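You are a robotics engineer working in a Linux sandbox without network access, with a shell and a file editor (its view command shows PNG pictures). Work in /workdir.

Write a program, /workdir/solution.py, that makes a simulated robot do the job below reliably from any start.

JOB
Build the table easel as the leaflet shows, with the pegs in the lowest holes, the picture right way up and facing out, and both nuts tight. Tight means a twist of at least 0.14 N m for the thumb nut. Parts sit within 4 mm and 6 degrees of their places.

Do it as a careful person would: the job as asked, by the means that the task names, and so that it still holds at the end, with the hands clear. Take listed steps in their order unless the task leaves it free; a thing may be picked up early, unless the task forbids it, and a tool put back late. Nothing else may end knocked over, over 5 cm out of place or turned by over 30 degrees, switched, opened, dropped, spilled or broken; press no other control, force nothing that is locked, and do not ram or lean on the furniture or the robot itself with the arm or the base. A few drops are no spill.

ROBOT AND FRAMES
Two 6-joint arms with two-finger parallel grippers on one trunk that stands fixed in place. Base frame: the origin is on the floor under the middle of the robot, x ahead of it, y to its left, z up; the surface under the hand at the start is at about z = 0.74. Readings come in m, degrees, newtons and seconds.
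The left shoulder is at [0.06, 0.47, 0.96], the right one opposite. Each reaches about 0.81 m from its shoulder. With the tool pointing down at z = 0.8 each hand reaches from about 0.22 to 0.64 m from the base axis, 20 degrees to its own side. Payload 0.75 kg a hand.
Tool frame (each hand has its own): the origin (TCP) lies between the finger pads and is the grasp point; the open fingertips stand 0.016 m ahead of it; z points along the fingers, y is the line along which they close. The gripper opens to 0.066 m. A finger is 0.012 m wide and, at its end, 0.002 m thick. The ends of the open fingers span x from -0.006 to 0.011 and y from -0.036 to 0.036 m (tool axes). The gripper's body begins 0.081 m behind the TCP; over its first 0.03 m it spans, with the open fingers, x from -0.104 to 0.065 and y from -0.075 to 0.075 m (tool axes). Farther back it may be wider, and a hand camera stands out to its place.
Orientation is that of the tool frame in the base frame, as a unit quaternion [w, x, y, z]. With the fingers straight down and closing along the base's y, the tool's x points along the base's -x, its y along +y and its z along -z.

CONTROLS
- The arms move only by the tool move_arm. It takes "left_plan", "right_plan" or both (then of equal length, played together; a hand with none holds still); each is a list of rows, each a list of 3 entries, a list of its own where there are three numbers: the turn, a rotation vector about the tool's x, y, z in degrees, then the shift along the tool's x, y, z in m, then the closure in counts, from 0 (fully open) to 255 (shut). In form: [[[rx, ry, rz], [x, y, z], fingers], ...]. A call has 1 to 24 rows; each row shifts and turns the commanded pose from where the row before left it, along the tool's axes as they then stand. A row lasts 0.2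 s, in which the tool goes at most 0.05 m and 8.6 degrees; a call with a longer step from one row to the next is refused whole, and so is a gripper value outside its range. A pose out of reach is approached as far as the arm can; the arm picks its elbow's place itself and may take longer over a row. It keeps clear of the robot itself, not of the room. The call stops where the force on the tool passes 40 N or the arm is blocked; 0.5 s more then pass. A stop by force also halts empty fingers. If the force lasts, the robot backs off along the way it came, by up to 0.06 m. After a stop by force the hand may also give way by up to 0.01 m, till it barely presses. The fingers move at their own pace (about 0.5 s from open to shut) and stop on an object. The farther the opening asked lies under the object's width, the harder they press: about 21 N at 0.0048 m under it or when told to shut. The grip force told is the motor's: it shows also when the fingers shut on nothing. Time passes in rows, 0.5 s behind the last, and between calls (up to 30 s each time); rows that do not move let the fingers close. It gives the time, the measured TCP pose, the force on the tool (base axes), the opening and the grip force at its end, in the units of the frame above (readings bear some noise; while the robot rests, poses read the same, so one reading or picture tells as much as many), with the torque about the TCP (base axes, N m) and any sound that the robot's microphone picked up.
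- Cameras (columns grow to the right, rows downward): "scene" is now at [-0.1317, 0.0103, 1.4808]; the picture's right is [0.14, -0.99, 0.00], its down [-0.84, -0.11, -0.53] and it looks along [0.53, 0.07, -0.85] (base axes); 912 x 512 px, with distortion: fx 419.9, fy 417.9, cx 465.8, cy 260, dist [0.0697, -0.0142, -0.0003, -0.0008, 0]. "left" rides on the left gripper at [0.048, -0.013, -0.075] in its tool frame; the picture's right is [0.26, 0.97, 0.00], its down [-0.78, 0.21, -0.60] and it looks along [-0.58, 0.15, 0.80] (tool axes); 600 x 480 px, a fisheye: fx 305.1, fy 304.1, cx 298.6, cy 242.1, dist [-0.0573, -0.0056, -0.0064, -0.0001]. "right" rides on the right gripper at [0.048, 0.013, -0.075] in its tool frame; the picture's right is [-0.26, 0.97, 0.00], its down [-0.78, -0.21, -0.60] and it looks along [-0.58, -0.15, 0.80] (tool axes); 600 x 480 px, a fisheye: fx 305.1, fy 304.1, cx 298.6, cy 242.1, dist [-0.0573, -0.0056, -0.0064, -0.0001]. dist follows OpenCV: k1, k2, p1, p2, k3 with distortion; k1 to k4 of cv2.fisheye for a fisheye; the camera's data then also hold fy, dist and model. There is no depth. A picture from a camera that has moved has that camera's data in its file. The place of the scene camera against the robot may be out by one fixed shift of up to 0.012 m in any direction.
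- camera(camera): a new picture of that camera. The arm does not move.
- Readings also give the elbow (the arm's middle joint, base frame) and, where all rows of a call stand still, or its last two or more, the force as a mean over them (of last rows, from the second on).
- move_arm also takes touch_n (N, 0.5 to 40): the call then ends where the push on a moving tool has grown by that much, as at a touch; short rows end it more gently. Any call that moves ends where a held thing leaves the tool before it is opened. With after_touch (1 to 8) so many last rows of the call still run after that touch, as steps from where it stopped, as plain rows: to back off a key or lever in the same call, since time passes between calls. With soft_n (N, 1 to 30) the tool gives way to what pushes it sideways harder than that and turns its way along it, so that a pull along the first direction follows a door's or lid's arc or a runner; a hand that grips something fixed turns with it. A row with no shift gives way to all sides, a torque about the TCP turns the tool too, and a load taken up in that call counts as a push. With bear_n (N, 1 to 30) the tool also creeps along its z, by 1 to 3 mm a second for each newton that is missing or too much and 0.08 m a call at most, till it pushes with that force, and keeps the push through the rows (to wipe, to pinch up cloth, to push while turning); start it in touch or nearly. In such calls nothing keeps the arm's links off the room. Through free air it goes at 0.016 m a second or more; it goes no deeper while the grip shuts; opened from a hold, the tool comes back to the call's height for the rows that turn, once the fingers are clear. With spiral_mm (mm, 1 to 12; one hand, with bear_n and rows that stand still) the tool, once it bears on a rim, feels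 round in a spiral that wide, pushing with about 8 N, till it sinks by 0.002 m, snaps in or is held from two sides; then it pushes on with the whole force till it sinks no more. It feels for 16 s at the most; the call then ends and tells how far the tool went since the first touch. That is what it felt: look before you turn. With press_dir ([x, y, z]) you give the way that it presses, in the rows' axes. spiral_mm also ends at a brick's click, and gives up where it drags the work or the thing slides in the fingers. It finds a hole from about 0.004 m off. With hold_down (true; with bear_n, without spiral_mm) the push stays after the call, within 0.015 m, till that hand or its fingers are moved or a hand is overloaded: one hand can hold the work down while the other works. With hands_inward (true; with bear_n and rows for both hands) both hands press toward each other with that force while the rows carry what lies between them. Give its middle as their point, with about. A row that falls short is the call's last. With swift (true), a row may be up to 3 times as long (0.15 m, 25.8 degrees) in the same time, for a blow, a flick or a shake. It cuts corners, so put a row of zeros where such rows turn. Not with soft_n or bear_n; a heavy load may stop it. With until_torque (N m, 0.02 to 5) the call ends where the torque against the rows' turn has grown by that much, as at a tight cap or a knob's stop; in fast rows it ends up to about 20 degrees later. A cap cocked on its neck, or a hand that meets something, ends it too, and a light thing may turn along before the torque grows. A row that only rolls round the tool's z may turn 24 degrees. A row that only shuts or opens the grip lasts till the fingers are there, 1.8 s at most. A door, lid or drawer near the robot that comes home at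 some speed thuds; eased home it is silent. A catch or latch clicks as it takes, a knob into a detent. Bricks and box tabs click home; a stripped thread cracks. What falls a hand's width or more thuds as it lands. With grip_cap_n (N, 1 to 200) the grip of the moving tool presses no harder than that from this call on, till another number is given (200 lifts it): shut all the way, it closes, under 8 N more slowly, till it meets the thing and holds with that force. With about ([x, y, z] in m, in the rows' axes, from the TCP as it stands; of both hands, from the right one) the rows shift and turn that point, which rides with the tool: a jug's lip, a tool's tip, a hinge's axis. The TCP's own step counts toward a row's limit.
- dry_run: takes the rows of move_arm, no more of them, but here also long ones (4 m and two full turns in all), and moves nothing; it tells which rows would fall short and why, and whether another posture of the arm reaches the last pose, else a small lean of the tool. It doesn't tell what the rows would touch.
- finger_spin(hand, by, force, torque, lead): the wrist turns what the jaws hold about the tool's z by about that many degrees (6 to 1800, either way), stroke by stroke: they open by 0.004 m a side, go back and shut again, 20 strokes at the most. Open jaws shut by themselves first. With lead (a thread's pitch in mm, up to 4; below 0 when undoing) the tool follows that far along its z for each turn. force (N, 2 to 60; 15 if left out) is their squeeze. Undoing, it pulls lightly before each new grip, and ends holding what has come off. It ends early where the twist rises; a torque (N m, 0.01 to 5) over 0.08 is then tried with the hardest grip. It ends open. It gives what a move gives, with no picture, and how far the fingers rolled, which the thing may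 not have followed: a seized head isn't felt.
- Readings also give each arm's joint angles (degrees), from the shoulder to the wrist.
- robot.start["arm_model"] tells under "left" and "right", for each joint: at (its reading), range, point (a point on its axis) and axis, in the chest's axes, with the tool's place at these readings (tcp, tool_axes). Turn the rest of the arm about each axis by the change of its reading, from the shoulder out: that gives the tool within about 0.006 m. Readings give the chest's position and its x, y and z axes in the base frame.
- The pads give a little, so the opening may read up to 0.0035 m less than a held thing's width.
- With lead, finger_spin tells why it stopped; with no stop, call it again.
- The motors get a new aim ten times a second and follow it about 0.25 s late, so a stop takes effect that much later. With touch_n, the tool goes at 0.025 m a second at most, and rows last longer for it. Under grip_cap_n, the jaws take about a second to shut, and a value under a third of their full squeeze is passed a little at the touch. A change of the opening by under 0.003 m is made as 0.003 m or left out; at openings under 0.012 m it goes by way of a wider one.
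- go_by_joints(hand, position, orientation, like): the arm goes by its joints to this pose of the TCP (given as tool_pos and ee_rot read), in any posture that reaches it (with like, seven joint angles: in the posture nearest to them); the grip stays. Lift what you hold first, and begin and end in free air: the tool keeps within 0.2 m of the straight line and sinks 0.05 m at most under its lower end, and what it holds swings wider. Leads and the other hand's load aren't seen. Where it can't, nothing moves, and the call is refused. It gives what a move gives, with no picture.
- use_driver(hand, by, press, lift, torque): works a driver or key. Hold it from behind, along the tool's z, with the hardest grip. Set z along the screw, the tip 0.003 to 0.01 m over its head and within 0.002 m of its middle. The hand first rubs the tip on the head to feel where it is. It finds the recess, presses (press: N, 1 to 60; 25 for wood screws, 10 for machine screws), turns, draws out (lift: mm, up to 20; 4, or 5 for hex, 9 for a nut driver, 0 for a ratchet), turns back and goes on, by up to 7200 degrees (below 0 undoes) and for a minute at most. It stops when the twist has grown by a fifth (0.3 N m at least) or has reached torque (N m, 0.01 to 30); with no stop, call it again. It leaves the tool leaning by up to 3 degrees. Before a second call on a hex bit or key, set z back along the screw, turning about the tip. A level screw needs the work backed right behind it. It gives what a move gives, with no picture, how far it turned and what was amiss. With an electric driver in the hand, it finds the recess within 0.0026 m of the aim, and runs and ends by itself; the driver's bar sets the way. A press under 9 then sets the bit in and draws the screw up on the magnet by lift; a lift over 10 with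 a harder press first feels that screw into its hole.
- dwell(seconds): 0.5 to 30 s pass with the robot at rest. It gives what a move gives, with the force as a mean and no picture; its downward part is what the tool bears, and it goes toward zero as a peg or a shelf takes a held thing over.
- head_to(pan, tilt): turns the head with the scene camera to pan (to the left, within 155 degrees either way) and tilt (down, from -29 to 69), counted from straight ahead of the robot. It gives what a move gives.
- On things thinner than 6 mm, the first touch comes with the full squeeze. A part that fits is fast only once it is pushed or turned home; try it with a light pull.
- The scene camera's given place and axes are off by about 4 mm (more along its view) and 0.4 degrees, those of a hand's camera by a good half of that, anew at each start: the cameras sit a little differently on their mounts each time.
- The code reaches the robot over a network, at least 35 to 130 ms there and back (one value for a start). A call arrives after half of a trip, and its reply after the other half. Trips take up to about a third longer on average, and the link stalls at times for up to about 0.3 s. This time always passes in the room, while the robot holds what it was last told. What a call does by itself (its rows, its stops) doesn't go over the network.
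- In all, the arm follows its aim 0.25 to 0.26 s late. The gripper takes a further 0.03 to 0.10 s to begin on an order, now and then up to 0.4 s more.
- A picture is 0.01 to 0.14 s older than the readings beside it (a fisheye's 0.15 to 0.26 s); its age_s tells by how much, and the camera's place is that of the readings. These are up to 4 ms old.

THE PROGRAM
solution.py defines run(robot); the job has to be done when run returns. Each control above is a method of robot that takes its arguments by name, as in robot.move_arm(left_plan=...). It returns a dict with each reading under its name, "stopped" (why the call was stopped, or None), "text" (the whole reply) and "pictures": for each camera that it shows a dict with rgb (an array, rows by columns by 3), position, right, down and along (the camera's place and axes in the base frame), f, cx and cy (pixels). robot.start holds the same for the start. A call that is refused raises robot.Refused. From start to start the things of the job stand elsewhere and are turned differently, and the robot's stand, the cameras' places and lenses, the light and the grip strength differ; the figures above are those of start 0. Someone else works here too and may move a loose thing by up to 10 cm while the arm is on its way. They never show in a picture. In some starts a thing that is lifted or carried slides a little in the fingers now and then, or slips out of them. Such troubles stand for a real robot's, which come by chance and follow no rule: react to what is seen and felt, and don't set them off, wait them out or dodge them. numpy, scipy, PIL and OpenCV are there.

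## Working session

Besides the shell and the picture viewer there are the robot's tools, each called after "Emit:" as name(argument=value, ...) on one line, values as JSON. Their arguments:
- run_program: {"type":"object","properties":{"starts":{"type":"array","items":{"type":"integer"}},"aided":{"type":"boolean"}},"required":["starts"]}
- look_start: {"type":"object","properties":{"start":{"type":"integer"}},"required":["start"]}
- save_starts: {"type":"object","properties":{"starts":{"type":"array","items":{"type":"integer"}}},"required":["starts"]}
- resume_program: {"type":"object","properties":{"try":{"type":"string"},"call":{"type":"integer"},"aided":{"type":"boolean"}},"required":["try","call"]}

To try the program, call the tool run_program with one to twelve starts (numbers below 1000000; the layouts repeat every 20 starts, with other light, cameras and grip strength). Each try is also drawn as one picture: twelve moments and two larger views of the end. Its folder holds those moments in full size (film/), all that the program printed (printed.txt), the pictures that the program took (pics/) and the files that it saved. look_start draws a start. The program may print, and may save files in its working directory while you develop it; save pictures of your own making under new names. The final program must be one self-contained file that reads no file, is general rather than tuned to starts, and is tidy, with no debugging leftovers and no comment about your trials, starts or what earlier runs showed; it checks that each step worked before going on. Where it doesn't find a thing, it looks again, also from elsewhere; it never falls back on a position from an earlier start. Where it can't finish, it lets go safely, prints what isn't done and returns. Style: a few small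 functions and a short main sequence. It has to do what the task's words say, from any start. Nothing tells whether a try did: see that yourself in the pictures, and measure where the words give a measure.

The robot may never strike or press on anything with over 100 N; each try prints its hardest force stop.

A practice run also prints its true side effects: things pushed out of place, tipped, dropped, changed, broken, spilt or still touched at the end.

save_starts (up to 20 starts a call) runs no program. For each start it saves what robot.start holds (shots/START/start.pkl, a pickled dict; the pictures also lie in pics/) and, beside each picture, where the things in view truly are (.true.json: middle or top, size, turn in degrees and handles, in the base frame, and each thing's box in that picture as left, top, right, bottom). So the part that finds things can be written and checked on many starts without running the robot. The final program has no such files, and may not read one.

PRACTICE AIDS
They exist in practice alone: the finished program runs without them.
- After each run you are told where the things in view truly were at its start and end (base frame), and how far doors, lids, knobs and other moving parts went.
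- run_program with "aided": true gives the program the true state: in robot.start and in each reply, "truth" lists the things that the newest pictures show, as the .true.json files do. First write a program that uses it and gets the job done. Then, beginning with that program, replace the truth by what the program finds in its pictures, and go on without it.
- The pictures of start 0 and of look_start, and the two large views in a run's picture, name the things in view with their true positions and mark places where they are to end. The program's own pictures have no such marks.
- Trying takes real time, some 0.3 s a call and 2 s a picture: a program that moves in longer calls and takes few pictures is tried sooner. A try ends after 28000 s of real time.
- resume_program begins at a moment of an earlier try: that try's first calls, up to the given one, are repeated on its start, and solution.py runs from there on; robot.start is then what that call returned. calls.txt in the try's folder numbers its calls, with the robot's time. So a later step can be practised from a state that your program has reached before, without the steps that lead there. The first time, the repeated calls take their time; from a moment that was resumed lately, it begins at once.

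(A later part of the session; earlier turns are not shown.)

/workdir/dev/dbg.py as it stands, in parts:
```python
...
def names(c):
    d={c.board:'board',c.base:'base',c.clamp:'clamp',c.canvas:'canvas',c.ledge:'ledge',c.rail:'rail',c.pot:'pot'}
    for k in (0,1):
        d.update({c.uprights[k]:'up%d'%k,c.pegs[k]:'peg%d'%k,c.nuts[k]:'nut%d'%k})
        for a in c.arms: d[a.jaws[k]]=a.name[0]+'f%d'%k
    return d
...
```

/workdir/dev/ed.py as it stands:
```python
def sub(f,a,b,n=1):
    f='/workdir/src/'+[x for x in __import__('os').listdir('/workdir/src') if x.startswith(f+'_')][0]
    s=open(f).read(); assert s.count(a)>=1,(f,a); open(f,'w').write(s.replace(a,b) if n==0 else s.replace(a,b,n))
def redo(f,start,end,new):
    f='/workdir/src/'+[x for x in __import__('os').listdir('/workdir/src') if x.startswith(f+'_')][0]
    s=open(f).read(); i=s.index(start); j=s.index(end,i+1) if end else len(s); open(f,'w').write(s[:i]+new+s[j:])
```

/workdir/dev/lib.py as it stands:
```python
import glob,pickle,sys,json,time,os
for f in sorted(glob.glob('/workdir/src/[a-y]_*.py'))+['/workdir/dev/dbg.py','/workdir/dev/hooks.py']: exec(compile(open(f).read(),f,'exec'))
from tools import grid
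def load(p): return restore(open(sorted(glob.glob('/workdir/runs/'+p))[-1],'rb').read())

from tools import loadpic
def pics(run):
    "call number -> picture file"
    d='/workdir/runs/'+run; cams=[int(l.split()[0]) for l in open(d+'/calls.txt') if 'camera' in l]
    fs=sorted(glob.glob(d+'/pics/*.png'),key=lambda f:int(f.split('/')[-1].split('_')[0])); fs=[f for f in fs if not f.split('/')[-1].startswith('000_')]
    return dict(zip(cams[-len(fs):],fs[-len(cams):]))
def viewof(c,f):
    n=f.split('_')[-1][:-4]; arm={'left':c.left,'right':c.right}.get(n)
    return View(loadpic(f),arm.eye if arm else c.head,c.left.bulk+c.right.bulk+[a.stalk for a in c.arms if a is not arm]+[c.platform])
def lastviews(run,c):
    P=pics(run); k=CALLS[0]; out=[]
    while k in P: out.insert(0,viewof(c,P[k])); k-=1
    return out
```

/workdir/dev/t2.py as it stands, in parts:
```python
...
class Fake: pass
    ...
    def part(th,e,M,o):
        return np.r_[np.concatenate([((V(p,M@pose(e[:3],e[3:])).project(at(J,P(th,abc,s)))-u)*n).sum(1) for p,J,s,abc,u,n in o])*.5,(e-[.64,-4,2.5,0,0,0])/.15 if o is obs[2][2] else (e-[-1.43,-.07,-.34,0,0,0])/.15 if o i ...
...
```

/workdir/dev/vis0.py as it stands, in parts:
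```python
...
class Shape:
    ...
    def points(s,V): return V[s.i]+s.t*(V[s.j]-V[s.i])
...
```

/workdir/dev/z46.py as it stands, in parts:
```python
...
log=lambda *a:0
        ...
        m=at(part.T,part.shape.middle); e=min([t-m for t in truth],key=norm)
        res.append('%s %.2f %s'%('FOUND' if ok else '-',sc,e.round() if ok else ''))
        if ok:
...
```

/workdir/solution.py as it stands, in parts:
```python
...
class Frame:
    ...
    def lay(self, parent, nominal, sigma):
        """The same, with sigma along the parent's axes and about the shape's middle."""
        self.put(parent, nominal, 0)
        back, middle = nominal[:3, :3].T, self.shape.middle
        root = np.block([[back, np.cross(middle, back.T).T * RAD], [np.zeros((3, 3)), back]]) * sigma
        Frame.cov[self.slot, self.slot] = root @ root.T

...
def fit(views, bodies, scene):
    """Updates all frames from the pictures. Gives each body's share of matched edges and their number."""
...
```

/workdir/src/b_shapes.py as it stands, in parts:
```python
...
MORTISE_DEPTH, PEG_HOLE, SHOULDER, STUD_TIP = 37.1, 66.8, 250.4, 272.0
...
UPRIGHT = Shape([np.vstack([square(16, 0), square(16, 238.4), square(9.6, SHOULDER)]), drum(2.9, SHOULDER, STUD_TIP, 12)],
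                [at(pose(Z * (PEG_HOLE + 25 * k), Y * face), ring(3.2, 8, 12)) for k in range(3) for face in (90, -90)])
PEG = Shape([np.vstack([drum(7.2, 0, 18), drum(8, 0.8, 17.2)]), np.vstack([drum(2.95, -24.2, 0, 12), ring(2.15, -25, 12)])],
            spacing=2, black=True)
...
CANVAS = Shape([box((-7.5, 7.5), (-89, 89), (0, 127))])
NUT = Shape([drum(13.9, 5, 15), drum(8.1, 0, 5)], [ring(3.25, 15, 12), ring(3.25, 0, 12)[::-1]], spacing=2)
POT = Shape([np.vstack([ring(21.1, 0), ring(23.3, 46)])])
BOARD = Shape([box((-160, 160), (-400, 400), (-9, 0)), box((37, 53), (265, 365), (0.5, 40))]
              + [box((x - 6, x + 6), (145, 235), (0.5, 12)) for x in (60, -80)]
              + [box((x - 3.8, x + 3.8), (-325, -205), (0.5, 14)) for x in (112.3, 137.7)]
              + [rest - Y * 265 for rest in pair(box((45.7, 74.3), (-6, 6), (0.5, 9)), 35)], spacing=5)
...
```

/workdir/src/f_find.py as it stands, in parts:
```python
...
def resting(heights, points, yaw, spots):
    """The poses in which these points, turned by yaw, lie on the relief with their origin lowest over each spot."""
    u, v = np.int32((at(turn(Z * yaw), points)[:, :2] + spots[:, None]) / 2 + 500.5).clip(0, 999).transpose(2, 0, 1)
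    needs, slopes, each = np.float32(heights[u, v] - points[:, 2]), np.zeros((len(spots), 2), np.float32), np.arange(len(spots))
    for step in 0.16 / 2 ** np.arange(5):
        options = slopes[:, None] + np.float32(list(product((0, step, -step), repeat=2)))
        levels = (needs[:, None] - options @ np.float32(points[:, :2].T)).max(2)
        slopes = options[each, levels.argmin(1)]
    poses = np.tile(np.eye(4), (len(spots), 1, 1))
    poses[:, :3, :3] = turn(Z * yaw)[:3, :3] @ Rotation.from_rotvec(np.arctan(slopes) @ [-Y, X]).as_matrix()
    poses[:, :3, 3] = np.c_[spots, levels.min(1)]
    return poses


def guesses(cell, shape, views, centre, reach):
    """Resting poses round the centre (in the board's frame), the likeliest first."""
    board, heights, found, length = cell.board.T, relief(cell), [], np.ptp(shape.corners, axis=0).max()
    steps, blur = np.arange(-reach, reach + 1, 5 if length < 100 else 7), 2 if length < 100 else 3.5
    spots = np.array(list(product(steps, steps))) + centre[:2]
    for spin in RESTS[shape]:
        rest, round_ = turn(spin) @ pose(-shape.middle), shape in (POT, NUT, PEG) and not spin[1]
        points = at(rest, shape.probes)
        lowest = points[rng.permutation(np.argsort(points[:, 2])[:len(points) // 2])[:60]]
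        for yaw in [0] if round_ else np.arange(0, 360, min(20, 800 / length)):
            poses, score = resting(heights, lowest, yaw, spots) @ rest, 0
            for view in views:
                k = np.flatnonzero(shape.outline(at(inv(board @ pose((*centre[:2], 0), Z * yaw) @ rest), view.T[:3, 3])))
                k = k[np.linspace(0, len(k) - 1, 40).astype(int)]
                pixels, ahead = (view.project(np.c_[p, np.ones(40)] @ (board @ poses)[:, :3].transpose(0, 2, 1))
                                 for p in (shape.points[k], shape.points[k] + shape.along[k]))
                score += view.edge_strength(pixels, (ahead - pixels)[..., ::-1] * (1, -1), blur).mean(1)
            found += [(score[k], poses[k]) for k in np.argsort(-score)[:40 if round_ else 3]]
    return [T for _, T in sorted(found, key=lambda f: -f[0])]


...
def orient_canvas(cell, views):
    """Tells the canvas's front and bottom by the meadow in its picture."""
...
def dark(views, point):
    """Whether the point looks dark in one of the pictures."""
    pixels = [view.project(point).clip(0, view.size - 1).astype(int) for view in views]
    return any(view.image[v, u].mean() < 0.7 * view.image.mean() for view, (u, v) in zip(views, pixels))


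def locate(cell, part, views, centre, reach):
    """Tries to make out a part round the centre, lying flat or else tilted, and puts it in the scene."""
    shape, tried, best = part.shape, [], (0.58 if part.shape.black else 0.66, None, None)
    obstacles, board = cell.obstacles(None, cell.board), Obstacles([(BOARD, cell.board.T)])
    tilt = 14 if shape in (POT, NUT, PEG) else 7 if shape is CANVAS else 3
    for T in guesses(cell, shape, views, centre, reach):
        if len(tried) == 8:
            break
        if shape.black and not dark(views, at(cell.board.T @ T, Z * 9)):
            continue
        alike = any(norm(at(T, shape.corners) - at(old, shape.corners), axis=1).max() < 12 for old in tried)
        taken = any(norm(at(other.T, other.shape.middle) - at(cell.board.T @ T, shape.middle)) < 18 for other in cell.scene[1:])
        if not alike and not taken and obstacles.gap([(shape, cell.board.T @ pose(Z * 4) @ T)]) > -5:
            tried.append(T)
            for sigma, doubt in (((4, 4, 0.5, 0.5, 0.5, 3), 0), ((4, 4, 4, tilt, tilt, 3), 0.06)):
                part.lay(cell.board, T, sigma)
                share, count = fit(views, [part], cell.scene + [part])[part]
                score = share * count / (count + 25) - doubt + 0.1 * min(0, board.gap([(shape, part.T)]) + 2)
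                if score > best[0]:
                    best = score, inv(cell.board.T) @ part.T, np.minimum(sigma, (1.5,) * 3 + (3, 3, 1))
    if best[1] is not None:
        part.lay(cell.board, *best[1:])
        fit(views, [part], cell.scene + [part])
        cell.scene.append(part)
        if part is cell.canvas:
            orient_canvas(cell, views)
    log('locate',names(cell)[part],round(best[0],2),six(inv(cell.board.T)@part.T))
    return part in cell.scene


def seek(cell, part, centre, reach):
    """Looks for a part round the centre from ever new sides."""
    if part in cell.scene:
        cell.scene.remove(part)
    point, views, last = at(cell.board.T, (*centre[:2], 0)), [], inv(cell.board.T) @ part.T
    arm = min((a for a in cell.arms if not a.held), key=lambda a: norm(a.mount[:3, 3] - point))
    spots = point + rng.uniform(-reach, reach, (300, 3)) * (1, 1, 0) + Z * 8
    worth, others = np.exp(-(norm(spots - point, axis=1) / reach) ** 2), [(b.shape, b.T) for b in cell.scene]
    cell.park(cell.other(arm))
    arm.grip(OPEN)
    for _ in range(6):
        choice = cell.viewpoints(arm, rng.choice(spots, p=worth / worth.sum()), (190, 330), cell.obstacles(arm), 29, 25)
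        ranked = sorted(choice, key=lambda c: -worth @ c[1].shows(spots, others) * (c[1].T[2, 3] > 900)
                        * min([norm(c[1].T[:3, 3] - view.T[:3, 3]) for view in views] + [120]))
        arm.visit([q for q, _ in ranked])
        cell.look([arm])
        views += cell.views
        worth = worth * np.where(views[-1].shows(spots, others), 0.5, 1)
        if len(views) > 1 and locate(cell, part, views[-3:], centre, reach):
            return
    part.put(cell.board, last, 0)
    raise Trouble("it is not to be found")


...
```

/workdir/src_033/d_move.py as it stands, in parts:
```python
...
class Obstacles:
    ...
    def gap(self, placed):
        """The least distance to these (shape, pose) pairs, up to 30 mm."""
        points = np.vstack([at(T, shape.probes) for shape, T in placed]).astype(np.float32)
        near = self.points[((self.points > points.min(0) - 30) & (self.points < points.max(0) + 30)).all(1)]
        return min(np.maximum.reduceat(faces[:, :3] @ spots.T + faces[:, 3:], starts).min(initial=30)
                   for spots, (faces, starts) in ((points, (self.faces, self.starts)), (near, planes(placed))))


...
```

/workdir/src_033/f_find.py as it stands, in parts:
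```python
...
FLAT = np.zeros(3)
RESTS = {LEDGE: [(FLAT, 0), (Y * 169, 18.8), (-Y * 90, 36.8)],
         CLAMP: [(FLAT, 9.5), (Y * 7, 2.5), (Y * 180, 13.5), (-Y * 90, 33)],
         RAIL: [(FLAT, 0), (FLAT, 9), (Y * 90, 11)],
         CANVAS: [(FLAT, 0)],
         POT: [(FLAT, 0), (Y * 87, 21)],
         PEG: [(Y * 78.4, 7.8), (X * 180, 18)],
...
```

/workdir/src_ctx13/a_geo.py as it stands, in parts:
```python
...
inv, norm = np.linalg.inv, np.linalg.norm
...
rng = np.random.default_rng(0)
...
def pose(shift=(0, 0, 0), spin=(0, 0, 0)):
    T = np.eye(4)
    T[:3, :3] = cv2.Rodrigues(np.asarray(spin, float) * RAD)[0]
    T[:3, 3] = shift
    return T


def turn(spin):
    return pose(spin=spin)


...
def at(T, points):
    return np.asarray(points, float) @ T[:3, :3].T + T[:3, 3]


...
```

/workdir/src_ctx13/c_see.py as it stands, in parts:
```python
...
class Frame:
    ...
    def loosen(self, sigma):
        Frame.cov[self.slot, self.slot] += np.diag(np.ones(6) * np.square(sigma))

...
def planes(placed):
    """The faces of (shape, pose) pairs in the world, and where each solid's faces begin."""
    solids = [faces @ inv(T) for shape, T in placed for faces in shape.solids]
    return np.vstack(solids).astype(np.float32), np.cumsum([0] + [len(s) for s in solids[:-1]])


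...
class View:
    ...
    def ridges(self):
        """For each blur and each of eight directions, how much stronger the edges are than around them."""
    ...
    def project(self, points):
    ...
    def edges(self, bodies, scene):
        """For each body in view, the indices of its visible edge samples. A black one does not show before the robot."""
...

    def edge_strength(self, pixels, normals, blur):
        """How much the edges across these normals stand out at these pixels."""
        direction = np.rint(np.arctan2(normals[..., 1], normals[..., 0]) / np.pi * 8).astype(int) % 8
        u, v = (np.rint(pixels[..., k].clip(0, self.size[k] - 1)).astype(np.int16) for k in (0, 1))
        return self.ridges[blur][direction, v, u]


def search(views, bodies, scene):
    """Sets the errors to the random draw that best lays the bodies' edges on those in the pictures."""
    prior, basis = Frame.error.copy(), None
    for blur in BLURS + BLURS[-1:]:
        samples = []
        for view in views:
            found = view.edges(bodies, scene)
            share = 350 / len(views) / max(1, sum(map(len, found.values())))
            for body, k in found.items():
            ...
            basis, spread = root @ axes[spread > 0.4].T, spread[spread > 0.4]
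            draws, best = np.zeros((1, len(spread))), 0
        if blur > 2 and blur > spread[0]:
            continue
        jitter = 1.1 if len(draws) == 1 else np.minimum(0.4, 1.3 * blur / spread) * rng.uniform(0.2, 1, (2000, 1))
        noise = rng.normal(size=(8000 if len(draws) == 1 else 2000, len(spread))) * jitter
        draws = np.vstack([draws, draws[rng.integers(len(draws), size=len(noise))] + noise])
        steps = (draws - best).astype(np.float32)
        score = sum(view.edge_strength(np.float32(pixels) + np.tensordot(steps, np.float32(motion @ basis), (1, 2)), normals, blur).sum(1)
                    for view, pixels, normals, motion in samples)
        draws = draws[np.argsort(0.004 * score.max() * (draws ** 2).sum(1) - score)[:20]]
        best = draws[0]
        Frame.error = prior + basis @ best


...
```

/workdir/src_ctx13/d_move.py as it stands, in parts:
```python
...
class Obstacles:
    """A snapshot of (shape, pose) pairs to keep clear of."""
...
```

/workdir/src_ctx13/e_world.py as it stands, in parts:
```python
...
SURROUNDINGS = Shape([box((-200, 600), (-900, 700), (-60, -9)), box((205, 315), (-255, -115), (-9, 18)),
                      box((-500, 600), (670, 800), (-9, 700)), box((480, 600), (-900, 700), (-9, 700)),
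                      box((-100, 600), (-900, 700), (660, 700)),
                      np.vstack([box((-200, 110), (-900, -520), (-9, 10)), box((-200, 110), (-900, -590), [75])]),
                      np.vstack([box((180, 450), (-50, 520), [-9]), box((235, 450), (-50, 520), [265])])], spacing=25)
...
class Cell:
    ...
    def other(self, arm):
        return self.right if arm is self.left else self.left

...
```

View /workdir/v/a.png

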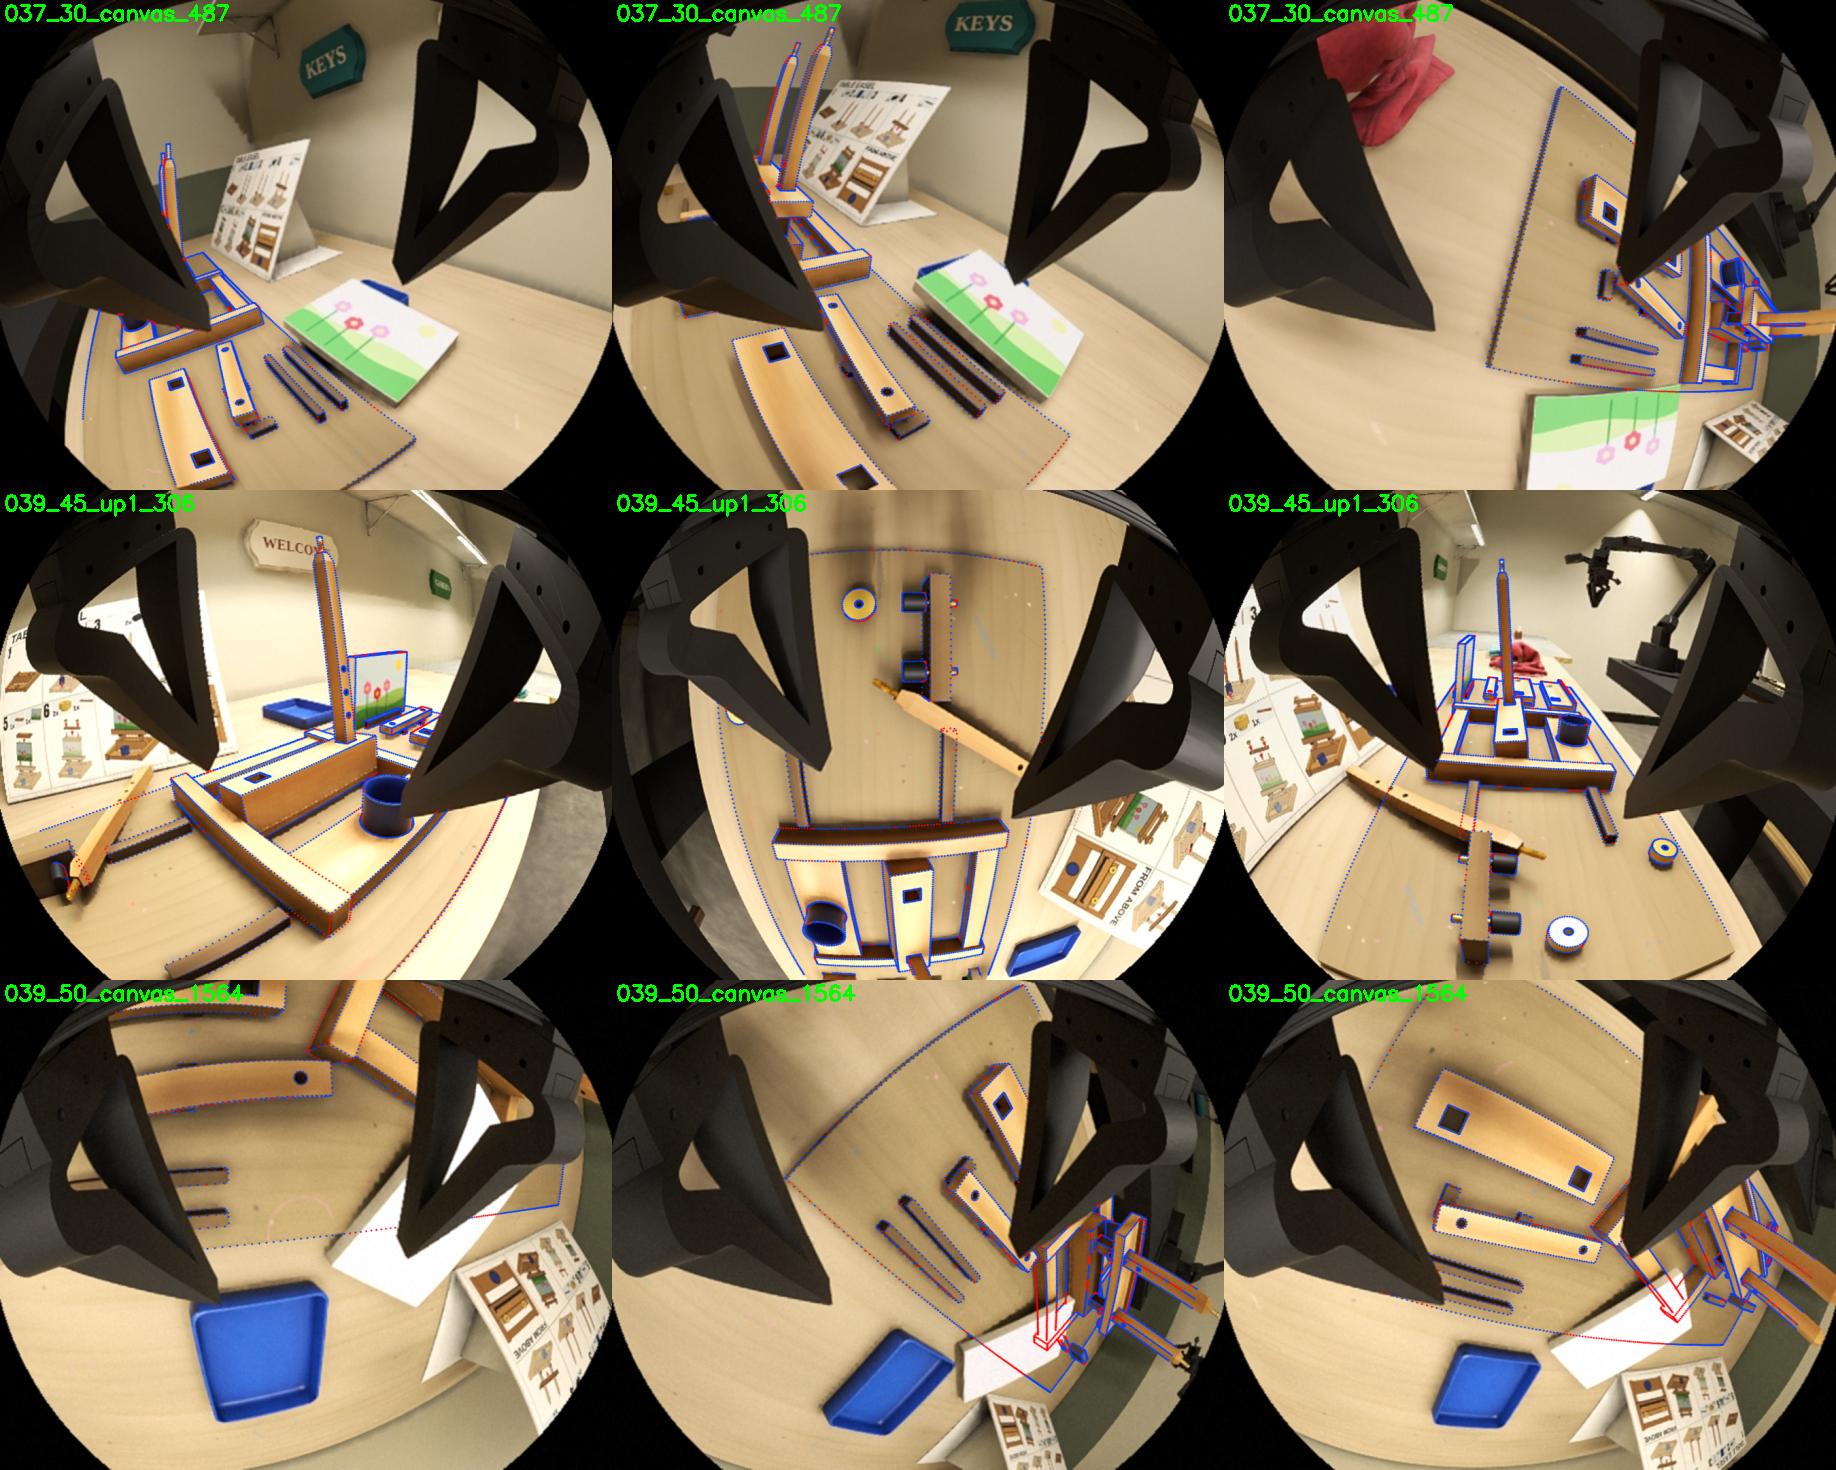

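```bash
cd /workdir/dev; export OMP_NUM_THREADS=1; python - <<'E'
from ed import *
sub('f',"""    for spin in RESTS[shape]:
        rest, round_""","""    for spin, lift in product(RESTS[shape], (0, 15) if shape is CANVAS else [0]):
        rest, round_""")
sub('f',"resting(heights, lowest, yaw, spots) @ rest","resting(heights.clip(lift - 9), lowest, yaw, spots) @ rest")
redo('f',"def locate","def seek",'''def locate(cell, part, views, centre, reach):
    """Tries to make out a part round the centre, as it would rest or else tilted, and puts it in the scene.
    An upright's long edges match however it is turned or shifted, so all its ways are compared."""
    shape, tried, board = part.shape, [], Obstacles([(BOARD, cell.board.T)])
    tilt = 14 if shape in (POT, NUT, PEG) else 7 if shape is CANVAS else 3

    def match(T, sigma, doubt=0, along=0):
        part.lay(cell.board, T, sigma)
        part.loosen((0, 0, along, 0, 0, along / 3))
        share, count = fit(views, [part], cell.scene + [part])[part]
        score = share * count / (count + 25) - doubt + 0.1 * min(0, board.gap([(shape, part.T)]) + 2)
        log('   m %.2f'%score,six(inv(cell.board.T)@part.T@pose(shape.middle)).round(),six(T@pose(shape.middle)).round(),along)
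        return score, inv(cell.board.T) @ part.T, np.minimum(sigma, (1.5,) * 3 + (3, 3, 1))

    for T in guesses(cell, shape, views, centre, reach):
        if len(tried) == 8:
            break
        if shape.black and not dark(views, at(cell.board.T @ T, Z * 9)):
            continue
        alike = any(norm(at(T, shape.corners) - at(old, shape.corners), axis=1).max() < 12 for old in tried)
        taken = any(norm(at(other.T, other.shape.middle) - at(cell.board.T @ T, shape.middle)) < 18 for other in cell.scene[1:])
        if not alike and not taken:
            tried.append(T)
    matches = [match(T, *how) for T in tried for how in (((4, 4, 0.5, 0.5, 0.5, 3), 0), ((4, 4, 4, tilt, tilt, 3), 0.06))]
    score, T, sigma = max(matches, key=lambda m: m[0], default=(0, None, None))
    if shape is UPRIGHT and tried:
        ways = [T @ flip @ turn(Z * roll) for flip in (pose(), pose(Z * SHOULDER, X * 180)) for roll in (0, 90)]
        score, T, sigma = max((match(way, (1, 1, 1, 0.5, 0.5, 0.5), along=15) for way in ways), key=lambda m: m[0])
    if score > (0.58 if shape.black else 0.66):
        part.lay(cell.board, T, sigma)
        fit(views, [part], cell.scene + [part])
        cell.scene.append(part)
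        if part is cell.canvas:
            orient_canvas(cell, views)
    log('locate',names(cell)[part],round(score,2),six(inv(cell.board.T)@part.T))
    return part in cell.scene


''')
E
sed -i "s/^        res.append/        if os.environ.get('V'): [print(*a) for a in LAST]\n        res.append/" z46.py
(python z46.py 039_4 > o1.txt 2>&1 &  python z46.py 030,031,032,034,037,038,039_5 > o2.txt 2>&1; wait); cat o1.txt o2.txt
```

```text
039_41_pot_94 4s FOUND 0.70 [ 3.  6. -1.]
039_41_up0_180 12s - 0.48 
039_42_up0_146 12s FOUND 0.86 [-2.  1. -0.]
039_42_up1_268 12s FOUND 0.90 [-2.  1. -1.]
039_43_up0_178 12s FOUND 0.86 [-2. -3.  0.]
039_44_up0_138 11s FOUND 0.91 [-3. -1. -1.]
039_45_pot_125 3s FOUND 0.79 [-4. -7. -2.]
039_45_up1_306 14s - 0.49  | - 0.46  | - 0.49  | FOUND 0.92 [-4. -7. -2.]
039_47_up1_303 12s FOUND 0.89 [ 0. -2. -1.]
030_11_ledge_450 14s - 0.37  | - 0.39  | - 0.32  | - 0.33  | - 0.38 
030_4_up0_138 12s FOUND 0.91 [-1.  6. -1.]
031_22_up1_262 11s FOUND 0.72 [ 0.  7. -0.]
031_25_nut0_863 3s FOUND 0.83 [ 2. -0. -3.]
031_34_clamp_611 10s FOUND 0.83 [-7. -3.  0.]
032_26_nut1_1276 3s FOUND 0.85 [ 1. -4. -1.]
034_30_canvas_487 13s FOUND 0.81 [-2.  5. -1.]
037_30_canvas_487 14s FOUND 0.74 [-2.  5. -1.]
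038_30_canvas_487 12s - 0.41 
039_50_canvas_1564 13s FOUND 0.79 [-1.  6.  1.]
039_50_ledge_1425 13s FOUND 0.94 [-0.  6.  1.]
039_50_peg1_1299 4s FOUND 0.73 [-4.  5. -0.]
039_50_up0_136 12s FOUND 0.85 [-2.  6. -1.]
039_52_canvas_914 15s FOUND 0.74 [-4.  3. -0.]
039_52_canvas_986 14s FOUND 0.82 [-4.  3. -1.]
039_52_ledge_759 13s FOUND 0.92 [-2.  6. -1.]
039_52_peg0_423 3s FOUND 0.61 [2. 2. 2.]
039_52_pot_102 4s FOUND 0.74 [ 1.  3. -1.]
039_52_up0_197 11s FOUND 0.95 [ 1.  4. -0.]
039_52_up1_320 11s FOUND 0.90 [ 1.  3. -1.]
```

```bash
cd /workdir/dev; export OMP_NUM_THREADS=1; V=1 python z46.py 41_up0,038_30 | awk 'NR%2==1' | cut -c1-150; V=1 python z46.py 45_up1 | awk 'NR%2==1' | cut -c1-150 | head -22
```

```text
   m 0.31 [ 285. -191.   -1.  -65.   72.   65.] [ 285. -196.   -2.  -66.   71.   66.] 0
   m 0.28 [ 281. -206.   13.  -68.   71.   67.] [ 278. -210.   14.  -66.   71.   66.] 0
   m 0.31 [ 285. -191.   -1.   74.   66.  -74.] [ 285. -196.   -2.   73.   67.  -73.] 0
   m 0.40 [ 286. -171.   -1.  -69.   70.   70.] [ 285. -175.   -2.  -66.   71.   66.] 0
   m 0.29 [ 281. -206.   13.  -68.   71.   67.] [ 278. -203.   14.  -69.   69.   69.] 0
   m 0.28 [ 281. -206.   13.   71.   67.  -71.] [ 278. -210.   14.   73.   67.  -73.] 0
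   m 0.29 [ 281. -206.   13.   71.   67.  -71.] [ 278. -203.   14.   70.   69.  -70.] 0
   m 0.30 [ 283. -192.   -1.  -65.   72.   65.] [ 285. -189.   -2.  -69.   69.   69.] 0
locate canvas 0.44 [ 278.14 -242.67   12.61  -78.46   79.66   52.86]
   m 0.41 [-152.   54.    8.   69.   70.  -70.] [-157.   55.    8.   71.   68.  -71.] 0
   m 0.41 [-167.   94.    8.   90.    0.   -1.] [-157.   90.    8.   90.   -2.   -2.] 0
   m 0.21 [ 95. -36.  51.  91.  47.  14.] [ 95. -36.  51.  91.  47.  14.] 0
   m 0.19 [ 95. -43.  53.  90.  43.  13.] [ 95. -43.  53.  90.  43.  13.] 0
   m 0.32 [-169.   64.    7.  -17.  117.  118.] [-157.   69.    7.  -19.  118.  119.] 0
   m 0.19 [-152.   -5.    7.   89.   -0.   -0.] [-157.   -8.    8.   90.   -2.   -2.] 0
   m 0.34 [106. -74.  42.  90.  52.  18.] [109. -64.  42.  92.  47.  14.] 0
   m 0.38 [-168.   75.    8.   90.    0.   -1.] [-157.   69.    8.   90.   -2.   -2.] 0
   m 0.33 [-153.   50.    2.   67.   72.  -73.] [-152.   54.    8.   69.   70.  -70.] 15
   m 0.24 [-152.   53.    2.  -68.   72.   72.] [-152.   76.    7.  -69.   70.   70.] 15
locate up0 0.35 [-152.45  -79.7     1.28   -2.66 -125.88 -126.31]
   m 0.44 [ 9. 28. 62. 91.  1. -0.] [ 8. 30. 62. 90.  0.  0.] 0
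   m 0.47 [   9.   24.   62.   -0. -126. -128.] [   8.   30.   62.    1. -127. -127.] 0
   m 0.44 [  9.  28.  62.  70.  71. -69.] [  8.  23.  62.  69.  70. -69.] 0
   m 0.39 [205.  97.  17.  19.  98.   8.] [211. 100.  17.  21.  97.   6.] 0
   m 0.42 [203.  97.  20.  16.  99.   4.] [197. 100.  20.  18.  99.   2.] 0
   m 0.45 [   9.   43.   62.   -0. -126. -128.] [  8.  51.  62.   2. 126. 126.] 0
   m 0.26 [-27. 121.  37.  13. 119. 126.] [-27. 121.  37.  13. 119. 126.] 0
   m 0.45 [  9.  31.  62. -69.  69.  70.] [  8.  23.  62. -70.  69.  70.] 0
   m 0.50 [   9.   -9.   62.   -1. -125. -128.] [   9.   24.   62.   -0. -126. -128.] 15
   m 0.46 [   9.   -2.   62.   -0.  129. -125.] [   9.    2.   62.    0. -128.  126.] 15
locate up1 0.5 [  8.7  118.53  64.21  70.18  70.3  -68.45]
   m 0.30 [-42.  48.  33.  98.  -7.  -9.] [-41.  51.  36.  91.  -9.  -9.] 0
   m 0.22 [-33.  93.  37.  11. 115. 128.] [-27.  93.  36.  16. 117. 124.] 0
   m 0.34 [ 93.  73.  41. -18. 107. 131.] [ 92.  79.  34. -18. 118. 120.] 0
   m 0.25 [ -31.  117.   41.  -28. -116. -129.] [ -27.  121.   35.  -30. -119. -125.] 0
   m 0.26 [-7. 32. 58. 94.  2. -3.] [ 8. 30. 62. 90.  0.  0.] 0
   m 0.26 [  9.  30.  59.  -2. 121. 133.] [   8.   30.   62.    1. -127. -127.] 0
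   m 0.39 [94. 59. 41. 97. -6.  9.] [92. 72. 36. 92.  1.  0.] 0
   m 0.25 [-45.  32.  31. 100.  -6.  -7.] [-48.  30.  37.  89. -13. -13.] 0
   m 0.48 [ -8. -15.  66.  79. -53.  49.] [ -7.  28.  63.  69. -70.  69.] 15
   m 0.40 [ -7.  63.  64. -69.  69.  69.] [ -7.  49.  63. -69.  69.  69.] 15
   m 0.47 [230. 137.  -1.   7. 124. 124.] [232. 142.  -1.   8. 123. 123.] 0
```

```bash
cd /workdir/dev; export OMP_NUM_THREADS=1; python - <<'E'
from ed import *
redo('c',"    def edge_strength","def search",'''    def edge_strength(self, pixels, normals, ridges):
        """How much the edges across these normals stand out at these pixels."""
        direction = np.rint(np.arctan2(normals[..., 1], normals[..., 0]) / np.pi * 8).astype(int) % 8
        u, v = (np.rint(pixels[..., k].clip(0, self.size[k] - 1)).astype(np.int16) for k in (0, 1))
        return ridges[direction, v, u]

    def novelty(self, scene):
        """Weights for the pixels that are low along the edges of the known things."""
        weights = np.ones(self.size[::-1], np.float32)
        for body, k in self.edges(scene, scene).items():
            for u, v in self.project(at(body.T, body.shape.points[k])):
                cv2.circle(weights, (round(u), round(v)), 4, 0.2, -1)
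        return weights


''')
sub('c',"""        score = sum(view.edge_strength(np.float32(pixels) + np.tensordot(steps, np.float32(motion @ basis), (1, 2)), normals, blur).sum(1)
                    for view, pixels, normals, motion in samples)""","""        score = sum(view.edge_strength(np.float32(pixels) + np.tensordot(steps, np.float32(motion @ basis), (1, 2)),
                                       normals, view.ridges[blur]).sum(1) for view, pixels, normals, motion in samples)""")
sub('f',"""    for spin, lift in""","""    maps = [view.ridges[blur] * view.novelty(cell.scene) for view in views]
    for spin, lift in""")
sub('f',"""            for view in views:
                k = np.flat""","""            for view, ridges in zip(views, maps):
                k = np.flat""")
sub('f',"* (1, -1), blur).mean(1)","* (1, -1), ridges).mean(1)")
E
(python z46.py 039_4 > o1.txt 2>&1 &  python z46.py 030,031,032,034,037,038,039_5 > o2.txt 2>&1; wait); cat o1.txt o2.txt
```

```text
039_41_pot_94 4s FOUND 0.70 [ 3.  6. -1.]
039_41_up0_180 14s FOUND 0.85 [ 2.  7. -1.]
039_42_up0_146 14s FOUND 0.86 [-2.  1. -0.]
039_42_up1_268 13s FOUND 0.89 [-2.  1. -1.]
039_43_up0_178 11s FOUND 0.86 [-2. -3.  0.]
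039_44_up0_138 10s FOUND 0.91 [-3. -1. -1.]
039_45_pot_125 4s FOUND 0.78 [-4. -7. -2.]
039_45_up1_306 15s - 0.49  | - 0.65  | FOUND 0.69 [-128.   89.   13.]
039_47_up1_303 13s FOUND 0.89 [ 0. -2. -1.]
030_11_ledge_450 15s - 0.38  | - 0.38  | - 0.34  | - 0.33  | - 0.31 
030_4_up0_138 13s FOUND 0.91 [-1.  6. -1.]
031_22_up1_262 13s FOUND 0.72 [ 0.  7. -0.]
031_25_nut0_863 4s FOUND 0.83 [ 2. -0. -3.]
031_34_clamp_611 12s FOUND 0.83 [-7. -3.  0.]
032_26_nut1_1276 4s FOUND 0.85 [ 1. -4. -1.]
034_30_canvas_487 14s FOUND 0.82 [-2.  5. -1.]
037_30_canvas_487 13s FOUND 0.74 [-2.  5. -1.]
038_30_canvas_487 12s - 0.45 
039_50_canvas_1564 14s FOUND 0.73 [-1.  6.  1.]
039_50_ledge_1425 13s FOUND 0.94 [-0.  6.  1.]
039_50_peg1_1299 4s FOUND 0.73 [-4.  5. -0.]
039_50_up0_136 12s - 0.51 
039_52_canvas_914 14s FOUND 0.78 [-5.  3. -0.]
039_52_canvas_986 14s FOUND 0.82 [-4.  3. -1.]
039_52_ledge_759 12s FOUND 0.92 [-2.  6. -1.]
039_52_peg0_423 4s - 0.55  | FOUND 0.64 [2. 3. 2.]
039_52_pot_102 4s FOUND 0.76 [ 1.  3. -1.]
039_52_up0_197 12s FOUND 0.67 [ 1. 11. -7.]
039_52_up1_320 12s FOUND 0.90 [ 1.  3. -1.]
```

```bash
cd /workdir/dev; export OMP_NUM_THREADS=1; (V=1 python z46.py 50_up0,52_up0 | cut -c1-150 > o1.txt & V=1 python z46.py 45_up1 show | cut -c1-150 | awk 'NR%2==0' > o2.txt; wait); cat o1.txt o2.txt
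```

```text
   m 0.51 [153. 157.  10.  76.  68.  57.] [157. 155.  10.  77.  68.  57.] 0
   m 0.16 [149. 155.   5.  77.  71.  52.] [157. 155.  10.  77.  68.  57.] 0
   m 0.40 [112. 163.  14.  51. -77. -68.] [108. 162.  14.  50. -78. -68.] 0
   m 0.37 [111. 163.  15.  52. -77. -69.] [108. 162.  14.  50. -78. -68.] 0
   m -0.10 [141. 157.   8.  61. -73. -76.] [150. 155.   8.  61. -74. -77.] 0
   m 0.38 [145. 158.  10.  57. -72. -78.] [150. 155.   8.  61. -74. -77.] 0
   m 0.50 [112. 164.  14.  75.  69.  55.] [115. 162.  13.  76.  69.  55.] 0
   m 0.46 [112. 163.  14.  71.  71.  53.] [115. 162.  13.  76.  69.  55.] 0
   m 0.48 [121. 162.  13.   6.  96. -10.] [122. 162.  13.   6.  97. -10.] 0
   m 0.44 [121. 162.  13.   1.  96. -14.] [122. 162.  13.   6.  97. -10.] 0
   m 0.37 [ 160.  156.   11. -116.   14.  129.] [ 157.  155.   12. -118.   13.  129.] 0
   m 0.23 [ 166.  152.    3. -111.   16.  134.] [ 157.  155.   12. -118.   13.  129.] 0
   m 0.23 [171. -13.  22.  53. 117. 104.] [171. -13.  22.  53. 117. 104.] 0
   m 0.17 [171. -13.  22.  53. 117. 104.] [171. -13.  22.  53. 117. 104.] 0
   m 0.47 [140. 159.  12.  58. -73. -78.] [157. 155.  12.  57. -75. -79.] 0
   m 0.40 [160. 154.   6.  51. -69. -82.] [157. 155.  12.  57. -75. -79.] 0
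   m 0.52 [144. 158.  11.  71.  72.  52.] [153. 157.  10.  76.  68.  57.] 15
   m 0.47 [169. 153.   8. 125.  -1. 110.] [153. 157.  10. 128.  -8. 114.] 15
   m 0.46 [147. 157.  11. -75. -52.  73.] [132. 161.  13. -71. -56.  67.] 15
   m 0.44 [ 136.  159.   12.  117.  -23. -132.] [ 132.  161.   13. -116.   13.  130.] 15
locate up0 0.52 [ 269.32  136.76   -1.18  116.87  -23.14 -131.63]
039_50_up0_136 13s - 0.52 
   m 0.28 [-152.  212.   28.  -62.   54.   52.] [-155.  218.   28.  -59.   56.   48.] 0
   m 0.30 [-157.  213.   34.  -68.   49.   51.] [-155.  218.   28.  -59.   56.   48.] 0
   m 0.29 [-163.  185.   24.  -67.   52.   57.] [-162.  190.   24.  -62.   56.   50.] 0
   m 0.33 [-160.  187.   27.  -69.   48.   50.] [-162.  190.   24.  -62.   56.   50.] 0
   m 0.18 [-21. 146.  15.  79. -66. -70.] [-22. 148.  15.  80. -65. -68.] 0
   m 0.18 [-20. 152.  21.  85. -61. -73.] [-22. 148.  15.  80. -65. -68.] 0
   m 0.48 [-21. 151.  19.  83. -60. -81.] [-22. 148.  18.  82. -61. -82.] 0
   m 0.59 [-21. 156.  25.  86. -58. -82.] [-22. 148.  18.  82. -61. -82.] 0
   m 0.30 [-163.  202.   26.  -66.   51.   57.] [-155.  204.   26.  -60.   57.   48.] 0
   m 0.35 [-162.  214.   29.  -66.   50.   46.] [-155.  204.   26.  -60.   57.   48.] 0
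   m -0.29 [ 52. 228.  13.  68.  73.  64.] [ 55. 232.  13.  68.  73.  63.] 0
   m -0.15 [ 55. 232.  13.  68.  73.  63.] [ 55. 232.  13.  68.  73.  63.] 0
   m 0.28 [  60.   97.   59.    7. -123.  -93.] [  62.   85.   59.    9. -121.  -93.] 0
   m 0.27 [  73.   79.   62.    6. -123.  -96.] [  62.   85.   59.    9. -121.  -93.] 0
   m 0.28 [  88.   27.   55.    3. -104. -120.] [  83.   43.   55.    0. -106. -122.] 0
   m 0.28 [  86.   42.   59.   -3.  -97. -123.] [  83.   43.   55.    0. -106. -122.] 0
   m 0.66 [-21. 156.  25.  86. -58. -82.] [-21. 156.  25.  86. -58. -82.] 15
   m 0.56 [-23. 157.  26.  18. -90. -15.] [-21. 156.  25.  18. -90. -15.] 15
   m 0.58 [-30. 157.  26. -53.  76. -53.] [  0. 156.  25. -54.  75. -53.] 15
   m 0.56 [ -1. 157.  26.  15.  88.  18.] [  0. 156.  25.  15.  87.  18.] 15
locate up0 0.66 [114.5  159.77  29.34  86.16 -57.86 -82.47]
039_52_up0_197 12s FOUND 0.66 [ 1. 12. -6.]
   m 0.35 [205.  92.  12.  22. 100.   6.] [211. 100.  17.  21.  97.   6.] 0
   m 0.35 [222.  97.  16.  27. 105.  -1.] [225. 100.  17.  21.  97.   6.] 0
   m 0.46 [229. 145.  -1.   8. 126. 118.] [225. 149.  -1.   5. 125. 125.] 0
   m 0.44 [233. 146.  -3.   9. 125. 115.] [232. 149.  -1.   8. 123. 123.] 0
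   m 0.28 [180. 107.  23.  25. 104.  -4.] [183. 107.  22.  19. 100.  -2.] 0
   m 0.28 [165. 113.  29.  28. 104.  -2.] [162. 107.  24.  22. 100.   1.] 0
   m 0.34 [ 172.  101.   24. -105.  -12.  123.] [ 176.  107.   24. -106.   -9.  121.] 0
   m 0.27 [137. 122.  39. -92.   1. 123.] [ 134.  114.   31. -102.   -6.  121.] 0
   m 0.49 [228. 150.  -3. -70. -70. -75.] [227. 146.  -2. -71. -68. -72.] 15
   m 0.47 [227. 135.  -3.  72.  66. -71.] [226. 125.  -2.  72.  68. -72.] 15
   m 0.62 [241. 147.  -1.  13. 121. 120.] [232. 149.  -1.   8. 123. 123.] 0
   m 0.36 [222.  96.  17.  16.  97.   7.] [232. 100.  17.  20.  97.   4.] 0
   m 0.46 [230. 238.  -1.  75.  66. -76.] [232. 233.  -1.  75.  65. -75.] 0
   m 0.42 [225. 146.  -1.   3. 125. 126.] [225. 149.  -1.   5. 125. 125.] 0
   m 0.46 [230. 140.  -1.   9. 124. 123.] [225. 149.  -1.  11. 122. 122.] 0
   m 0.45 [230. 139.  -1.   9. 124. 123.] [232. 149.  -1.  14. 120. 120.] 0
   m 0.32 [212.  88.  19.  22.  97.   3.] [204. 100.  19.  20.  98.   4.] 0
   m 0.42 [224. 189.  -2.  73.  67. -74.] [225. 191.  -1.  75.  65. -75.] 0
   m 0.65 [238. 133.  -1.  11. 120. 119.] [241. 147.  -1.  13. 121. 120.] 15
   m 0.66 [ 239.  136.   -1.  -17. -121.  122.] [ 236.  126.   -1.  -14. -120.  121.] 15
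locate up1 0.66 [266.92 258.18  -1.42  79.82  59.31 -76.  ]
   m 0.45 [233. 136.  -2.   9. 123. 118.] [232. 142.  -1.   8. 123. 123.] 0
   m 0.44 [231. 138.  -0.   8. 123. 119.] [225. 142.  -1.   5. 125. 125.] 0
   m 0.62 [237. 135.   1.  11. 120. 119.] [232. 142.  -1.  14. 120. 120.] 0
   m 0.53 [232. 137.   5. -62.  69.  62.] [232. 149.  -1. -64.  73.  64.] 0
   m 0.61 [228. 104.   2.  92.  -9.  -5.] [225. 107.  -1.  90.  -4.  -4.] 0
   m 0.63 [233. 108.  -1.  89. -11. -10.] [232. 107.  -1.  90.  -9.  -9.] 0
   m 0.38 [230. 226.   2.  72.  76. -72.] [232. 226.  -1.  75.  65. -75.] 0
   m 0.37 [228. 156.  -2.  70.  64. -78.] [225. 163.  -1.  75.  65. -75.] 0
   m 0.64 [234. 115.  -1.  58. -76.  61.] [233. 108.  -1.  59. -75.  60.] 15
   m 0.63 [238. 133.  -1. -61.  74.  58.] [237. 129.  -1. -60.  75.  59.] 15
039_45_up1_306 14s - 0.51  | - 0.66  | FOUND 0.69 [-128.   89.   13.]
```

View /workdir/v/a.png

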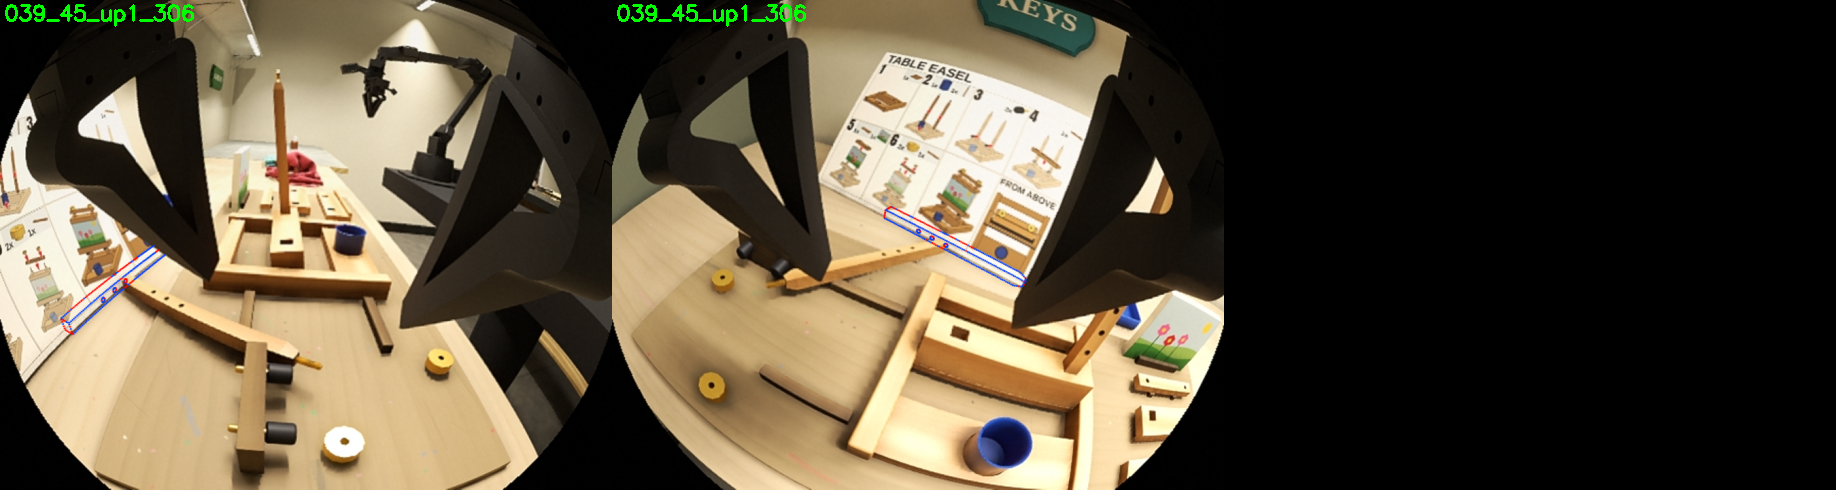

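```bash
cd /workdir/dev; export OMP_NUM_THREADS=1; python - <<'E'
from ed import *
sub('f',"lowest = points[rng.permutation(np.argsort(points[:, 2])[:len(points) // 2])[:60]]","lowest = points[rng.permutation(np.flatnonzero(points[:, 2] < 0))[:130]]")
sub('f',"slopes = options[each, levels.argmin(1)]","best = each, (levels + 8 * norm(options, axis=2)).argmin(1)\n        slopes = options[best]")
sub('f',"np.c_[spots, levels.min(1)]","np.c_[spots, levels[best]]")
sub('f',"""    maps = [""","""    spots = spots[planes([(SURROUNDINGS, pose())])]
    maps = [""")
sub('f',"""    spots = spots[planes([(SURROUNDINGS, pose())])]
""","""    spots = spots[[all((solid @ (x, y, 30, 1)).max() > 0 for solid in SURROUNDINGS.solids) for x, y in spots]]
""")
sub('f',"""        alike = any(norm(at(T, shape.corners) - at(old, shape.corners), axis=1).max() < 12 for old in tried)
""","""        if shape is UPRIGHT:
            alike = any(norm(at(inv(old) @ T, [FLAT, Z * SHOULDER])[:, :2], axis=1).max() < 8 for old in tried)
        else:
            alike = any(norm(at(T, shape.corners) - at(old, shape.corners), axis=1).max() < 12 for old in tried)
""")
E
(python z46.py 039_4 > o1.txt 2>&1 &  python z46.py 030_4,031,032,034,037,038,039_5 > o2.txt 2>&1; wait); cat o1.txt o2.txt
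```

```text
039_41_pot_94 4s FOUND 0.70 [ 3.  6. -1.]
039_41_up0_180 13s FOUND 0.85 [ 2.  7. -1.]
039_42_up0_146 13s FOUND 0.86 [-2.  1. -0.]
039_42_up1_268 12s FOUND 0.89 [-2.  1. -1.]
039_43_up0_178 12s FOUND 0.86 [-2. -3.  0.]
039_44_up0_138 13s FOUND 0.91 [-3. -1. -1.]
039_45_pot_125 4s FOUND 0.80 [-4. -7. -2.]
039_45_up1_306 11s FOUND 0.87 [-4. -6. -3.]
039_47_up1_303 13s FOUND 0.89 [ 0. -2. -1.]
030_4_up0_138 13s FOUND 0.91 [-1.  6. -1.]
031_22_up1_262 13s FOUND 0.72 [ 0.  7. -0.]
031_25_nut0_863 3s FOUND 0.83 [ 2. -0. -3.]
031_34_clamp_611 11s FOUND 0.83 [-7. -3.  0.]
032_26_nut1_1276 4s FOUND 0.85 [ 1. -4. -1.]
034_30_canvas_487 16s FOUND 0.82 [-2.  5. -1.]
037_30_canvas_487 17s FOUND 0.73 [-2.  5. -1.]
038_30_canvas_487 18s - 0.41 
039_50_canvas_1564 17s FOUND 0.74 [-1.  6.  1.]
039_50_ledge_1425 14s FOUND 0.94 [-0.  6.  1.]
039_50_peg1_1299 3s FOUND 0.75 [-4.  5. -0.]
039_50_up0_136 11s FOUND 0.79 [-2.  7.  1.]
039_52_canvas_914 18s FOUND 0.76 [-5.  3.  0.]
039_52_canvas_986 18s FOUND 0.82 [-4.  3. -1.]
039_52_ledge_759 15s FOUND 0.91 [-2.  6. -1.]
039_52_peg0_423 4s FOUND 0.61 [2. 3. 2.]
039_52_pot_102 3s FOUND 0.76 [ 1.  3. -1.]
039_52_up0_197 13s FOUND 0.94 [ 1.  5. -1.]
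039_52_up1_320 13s FOUND 0.89 [ 1.  3. -1.]
```

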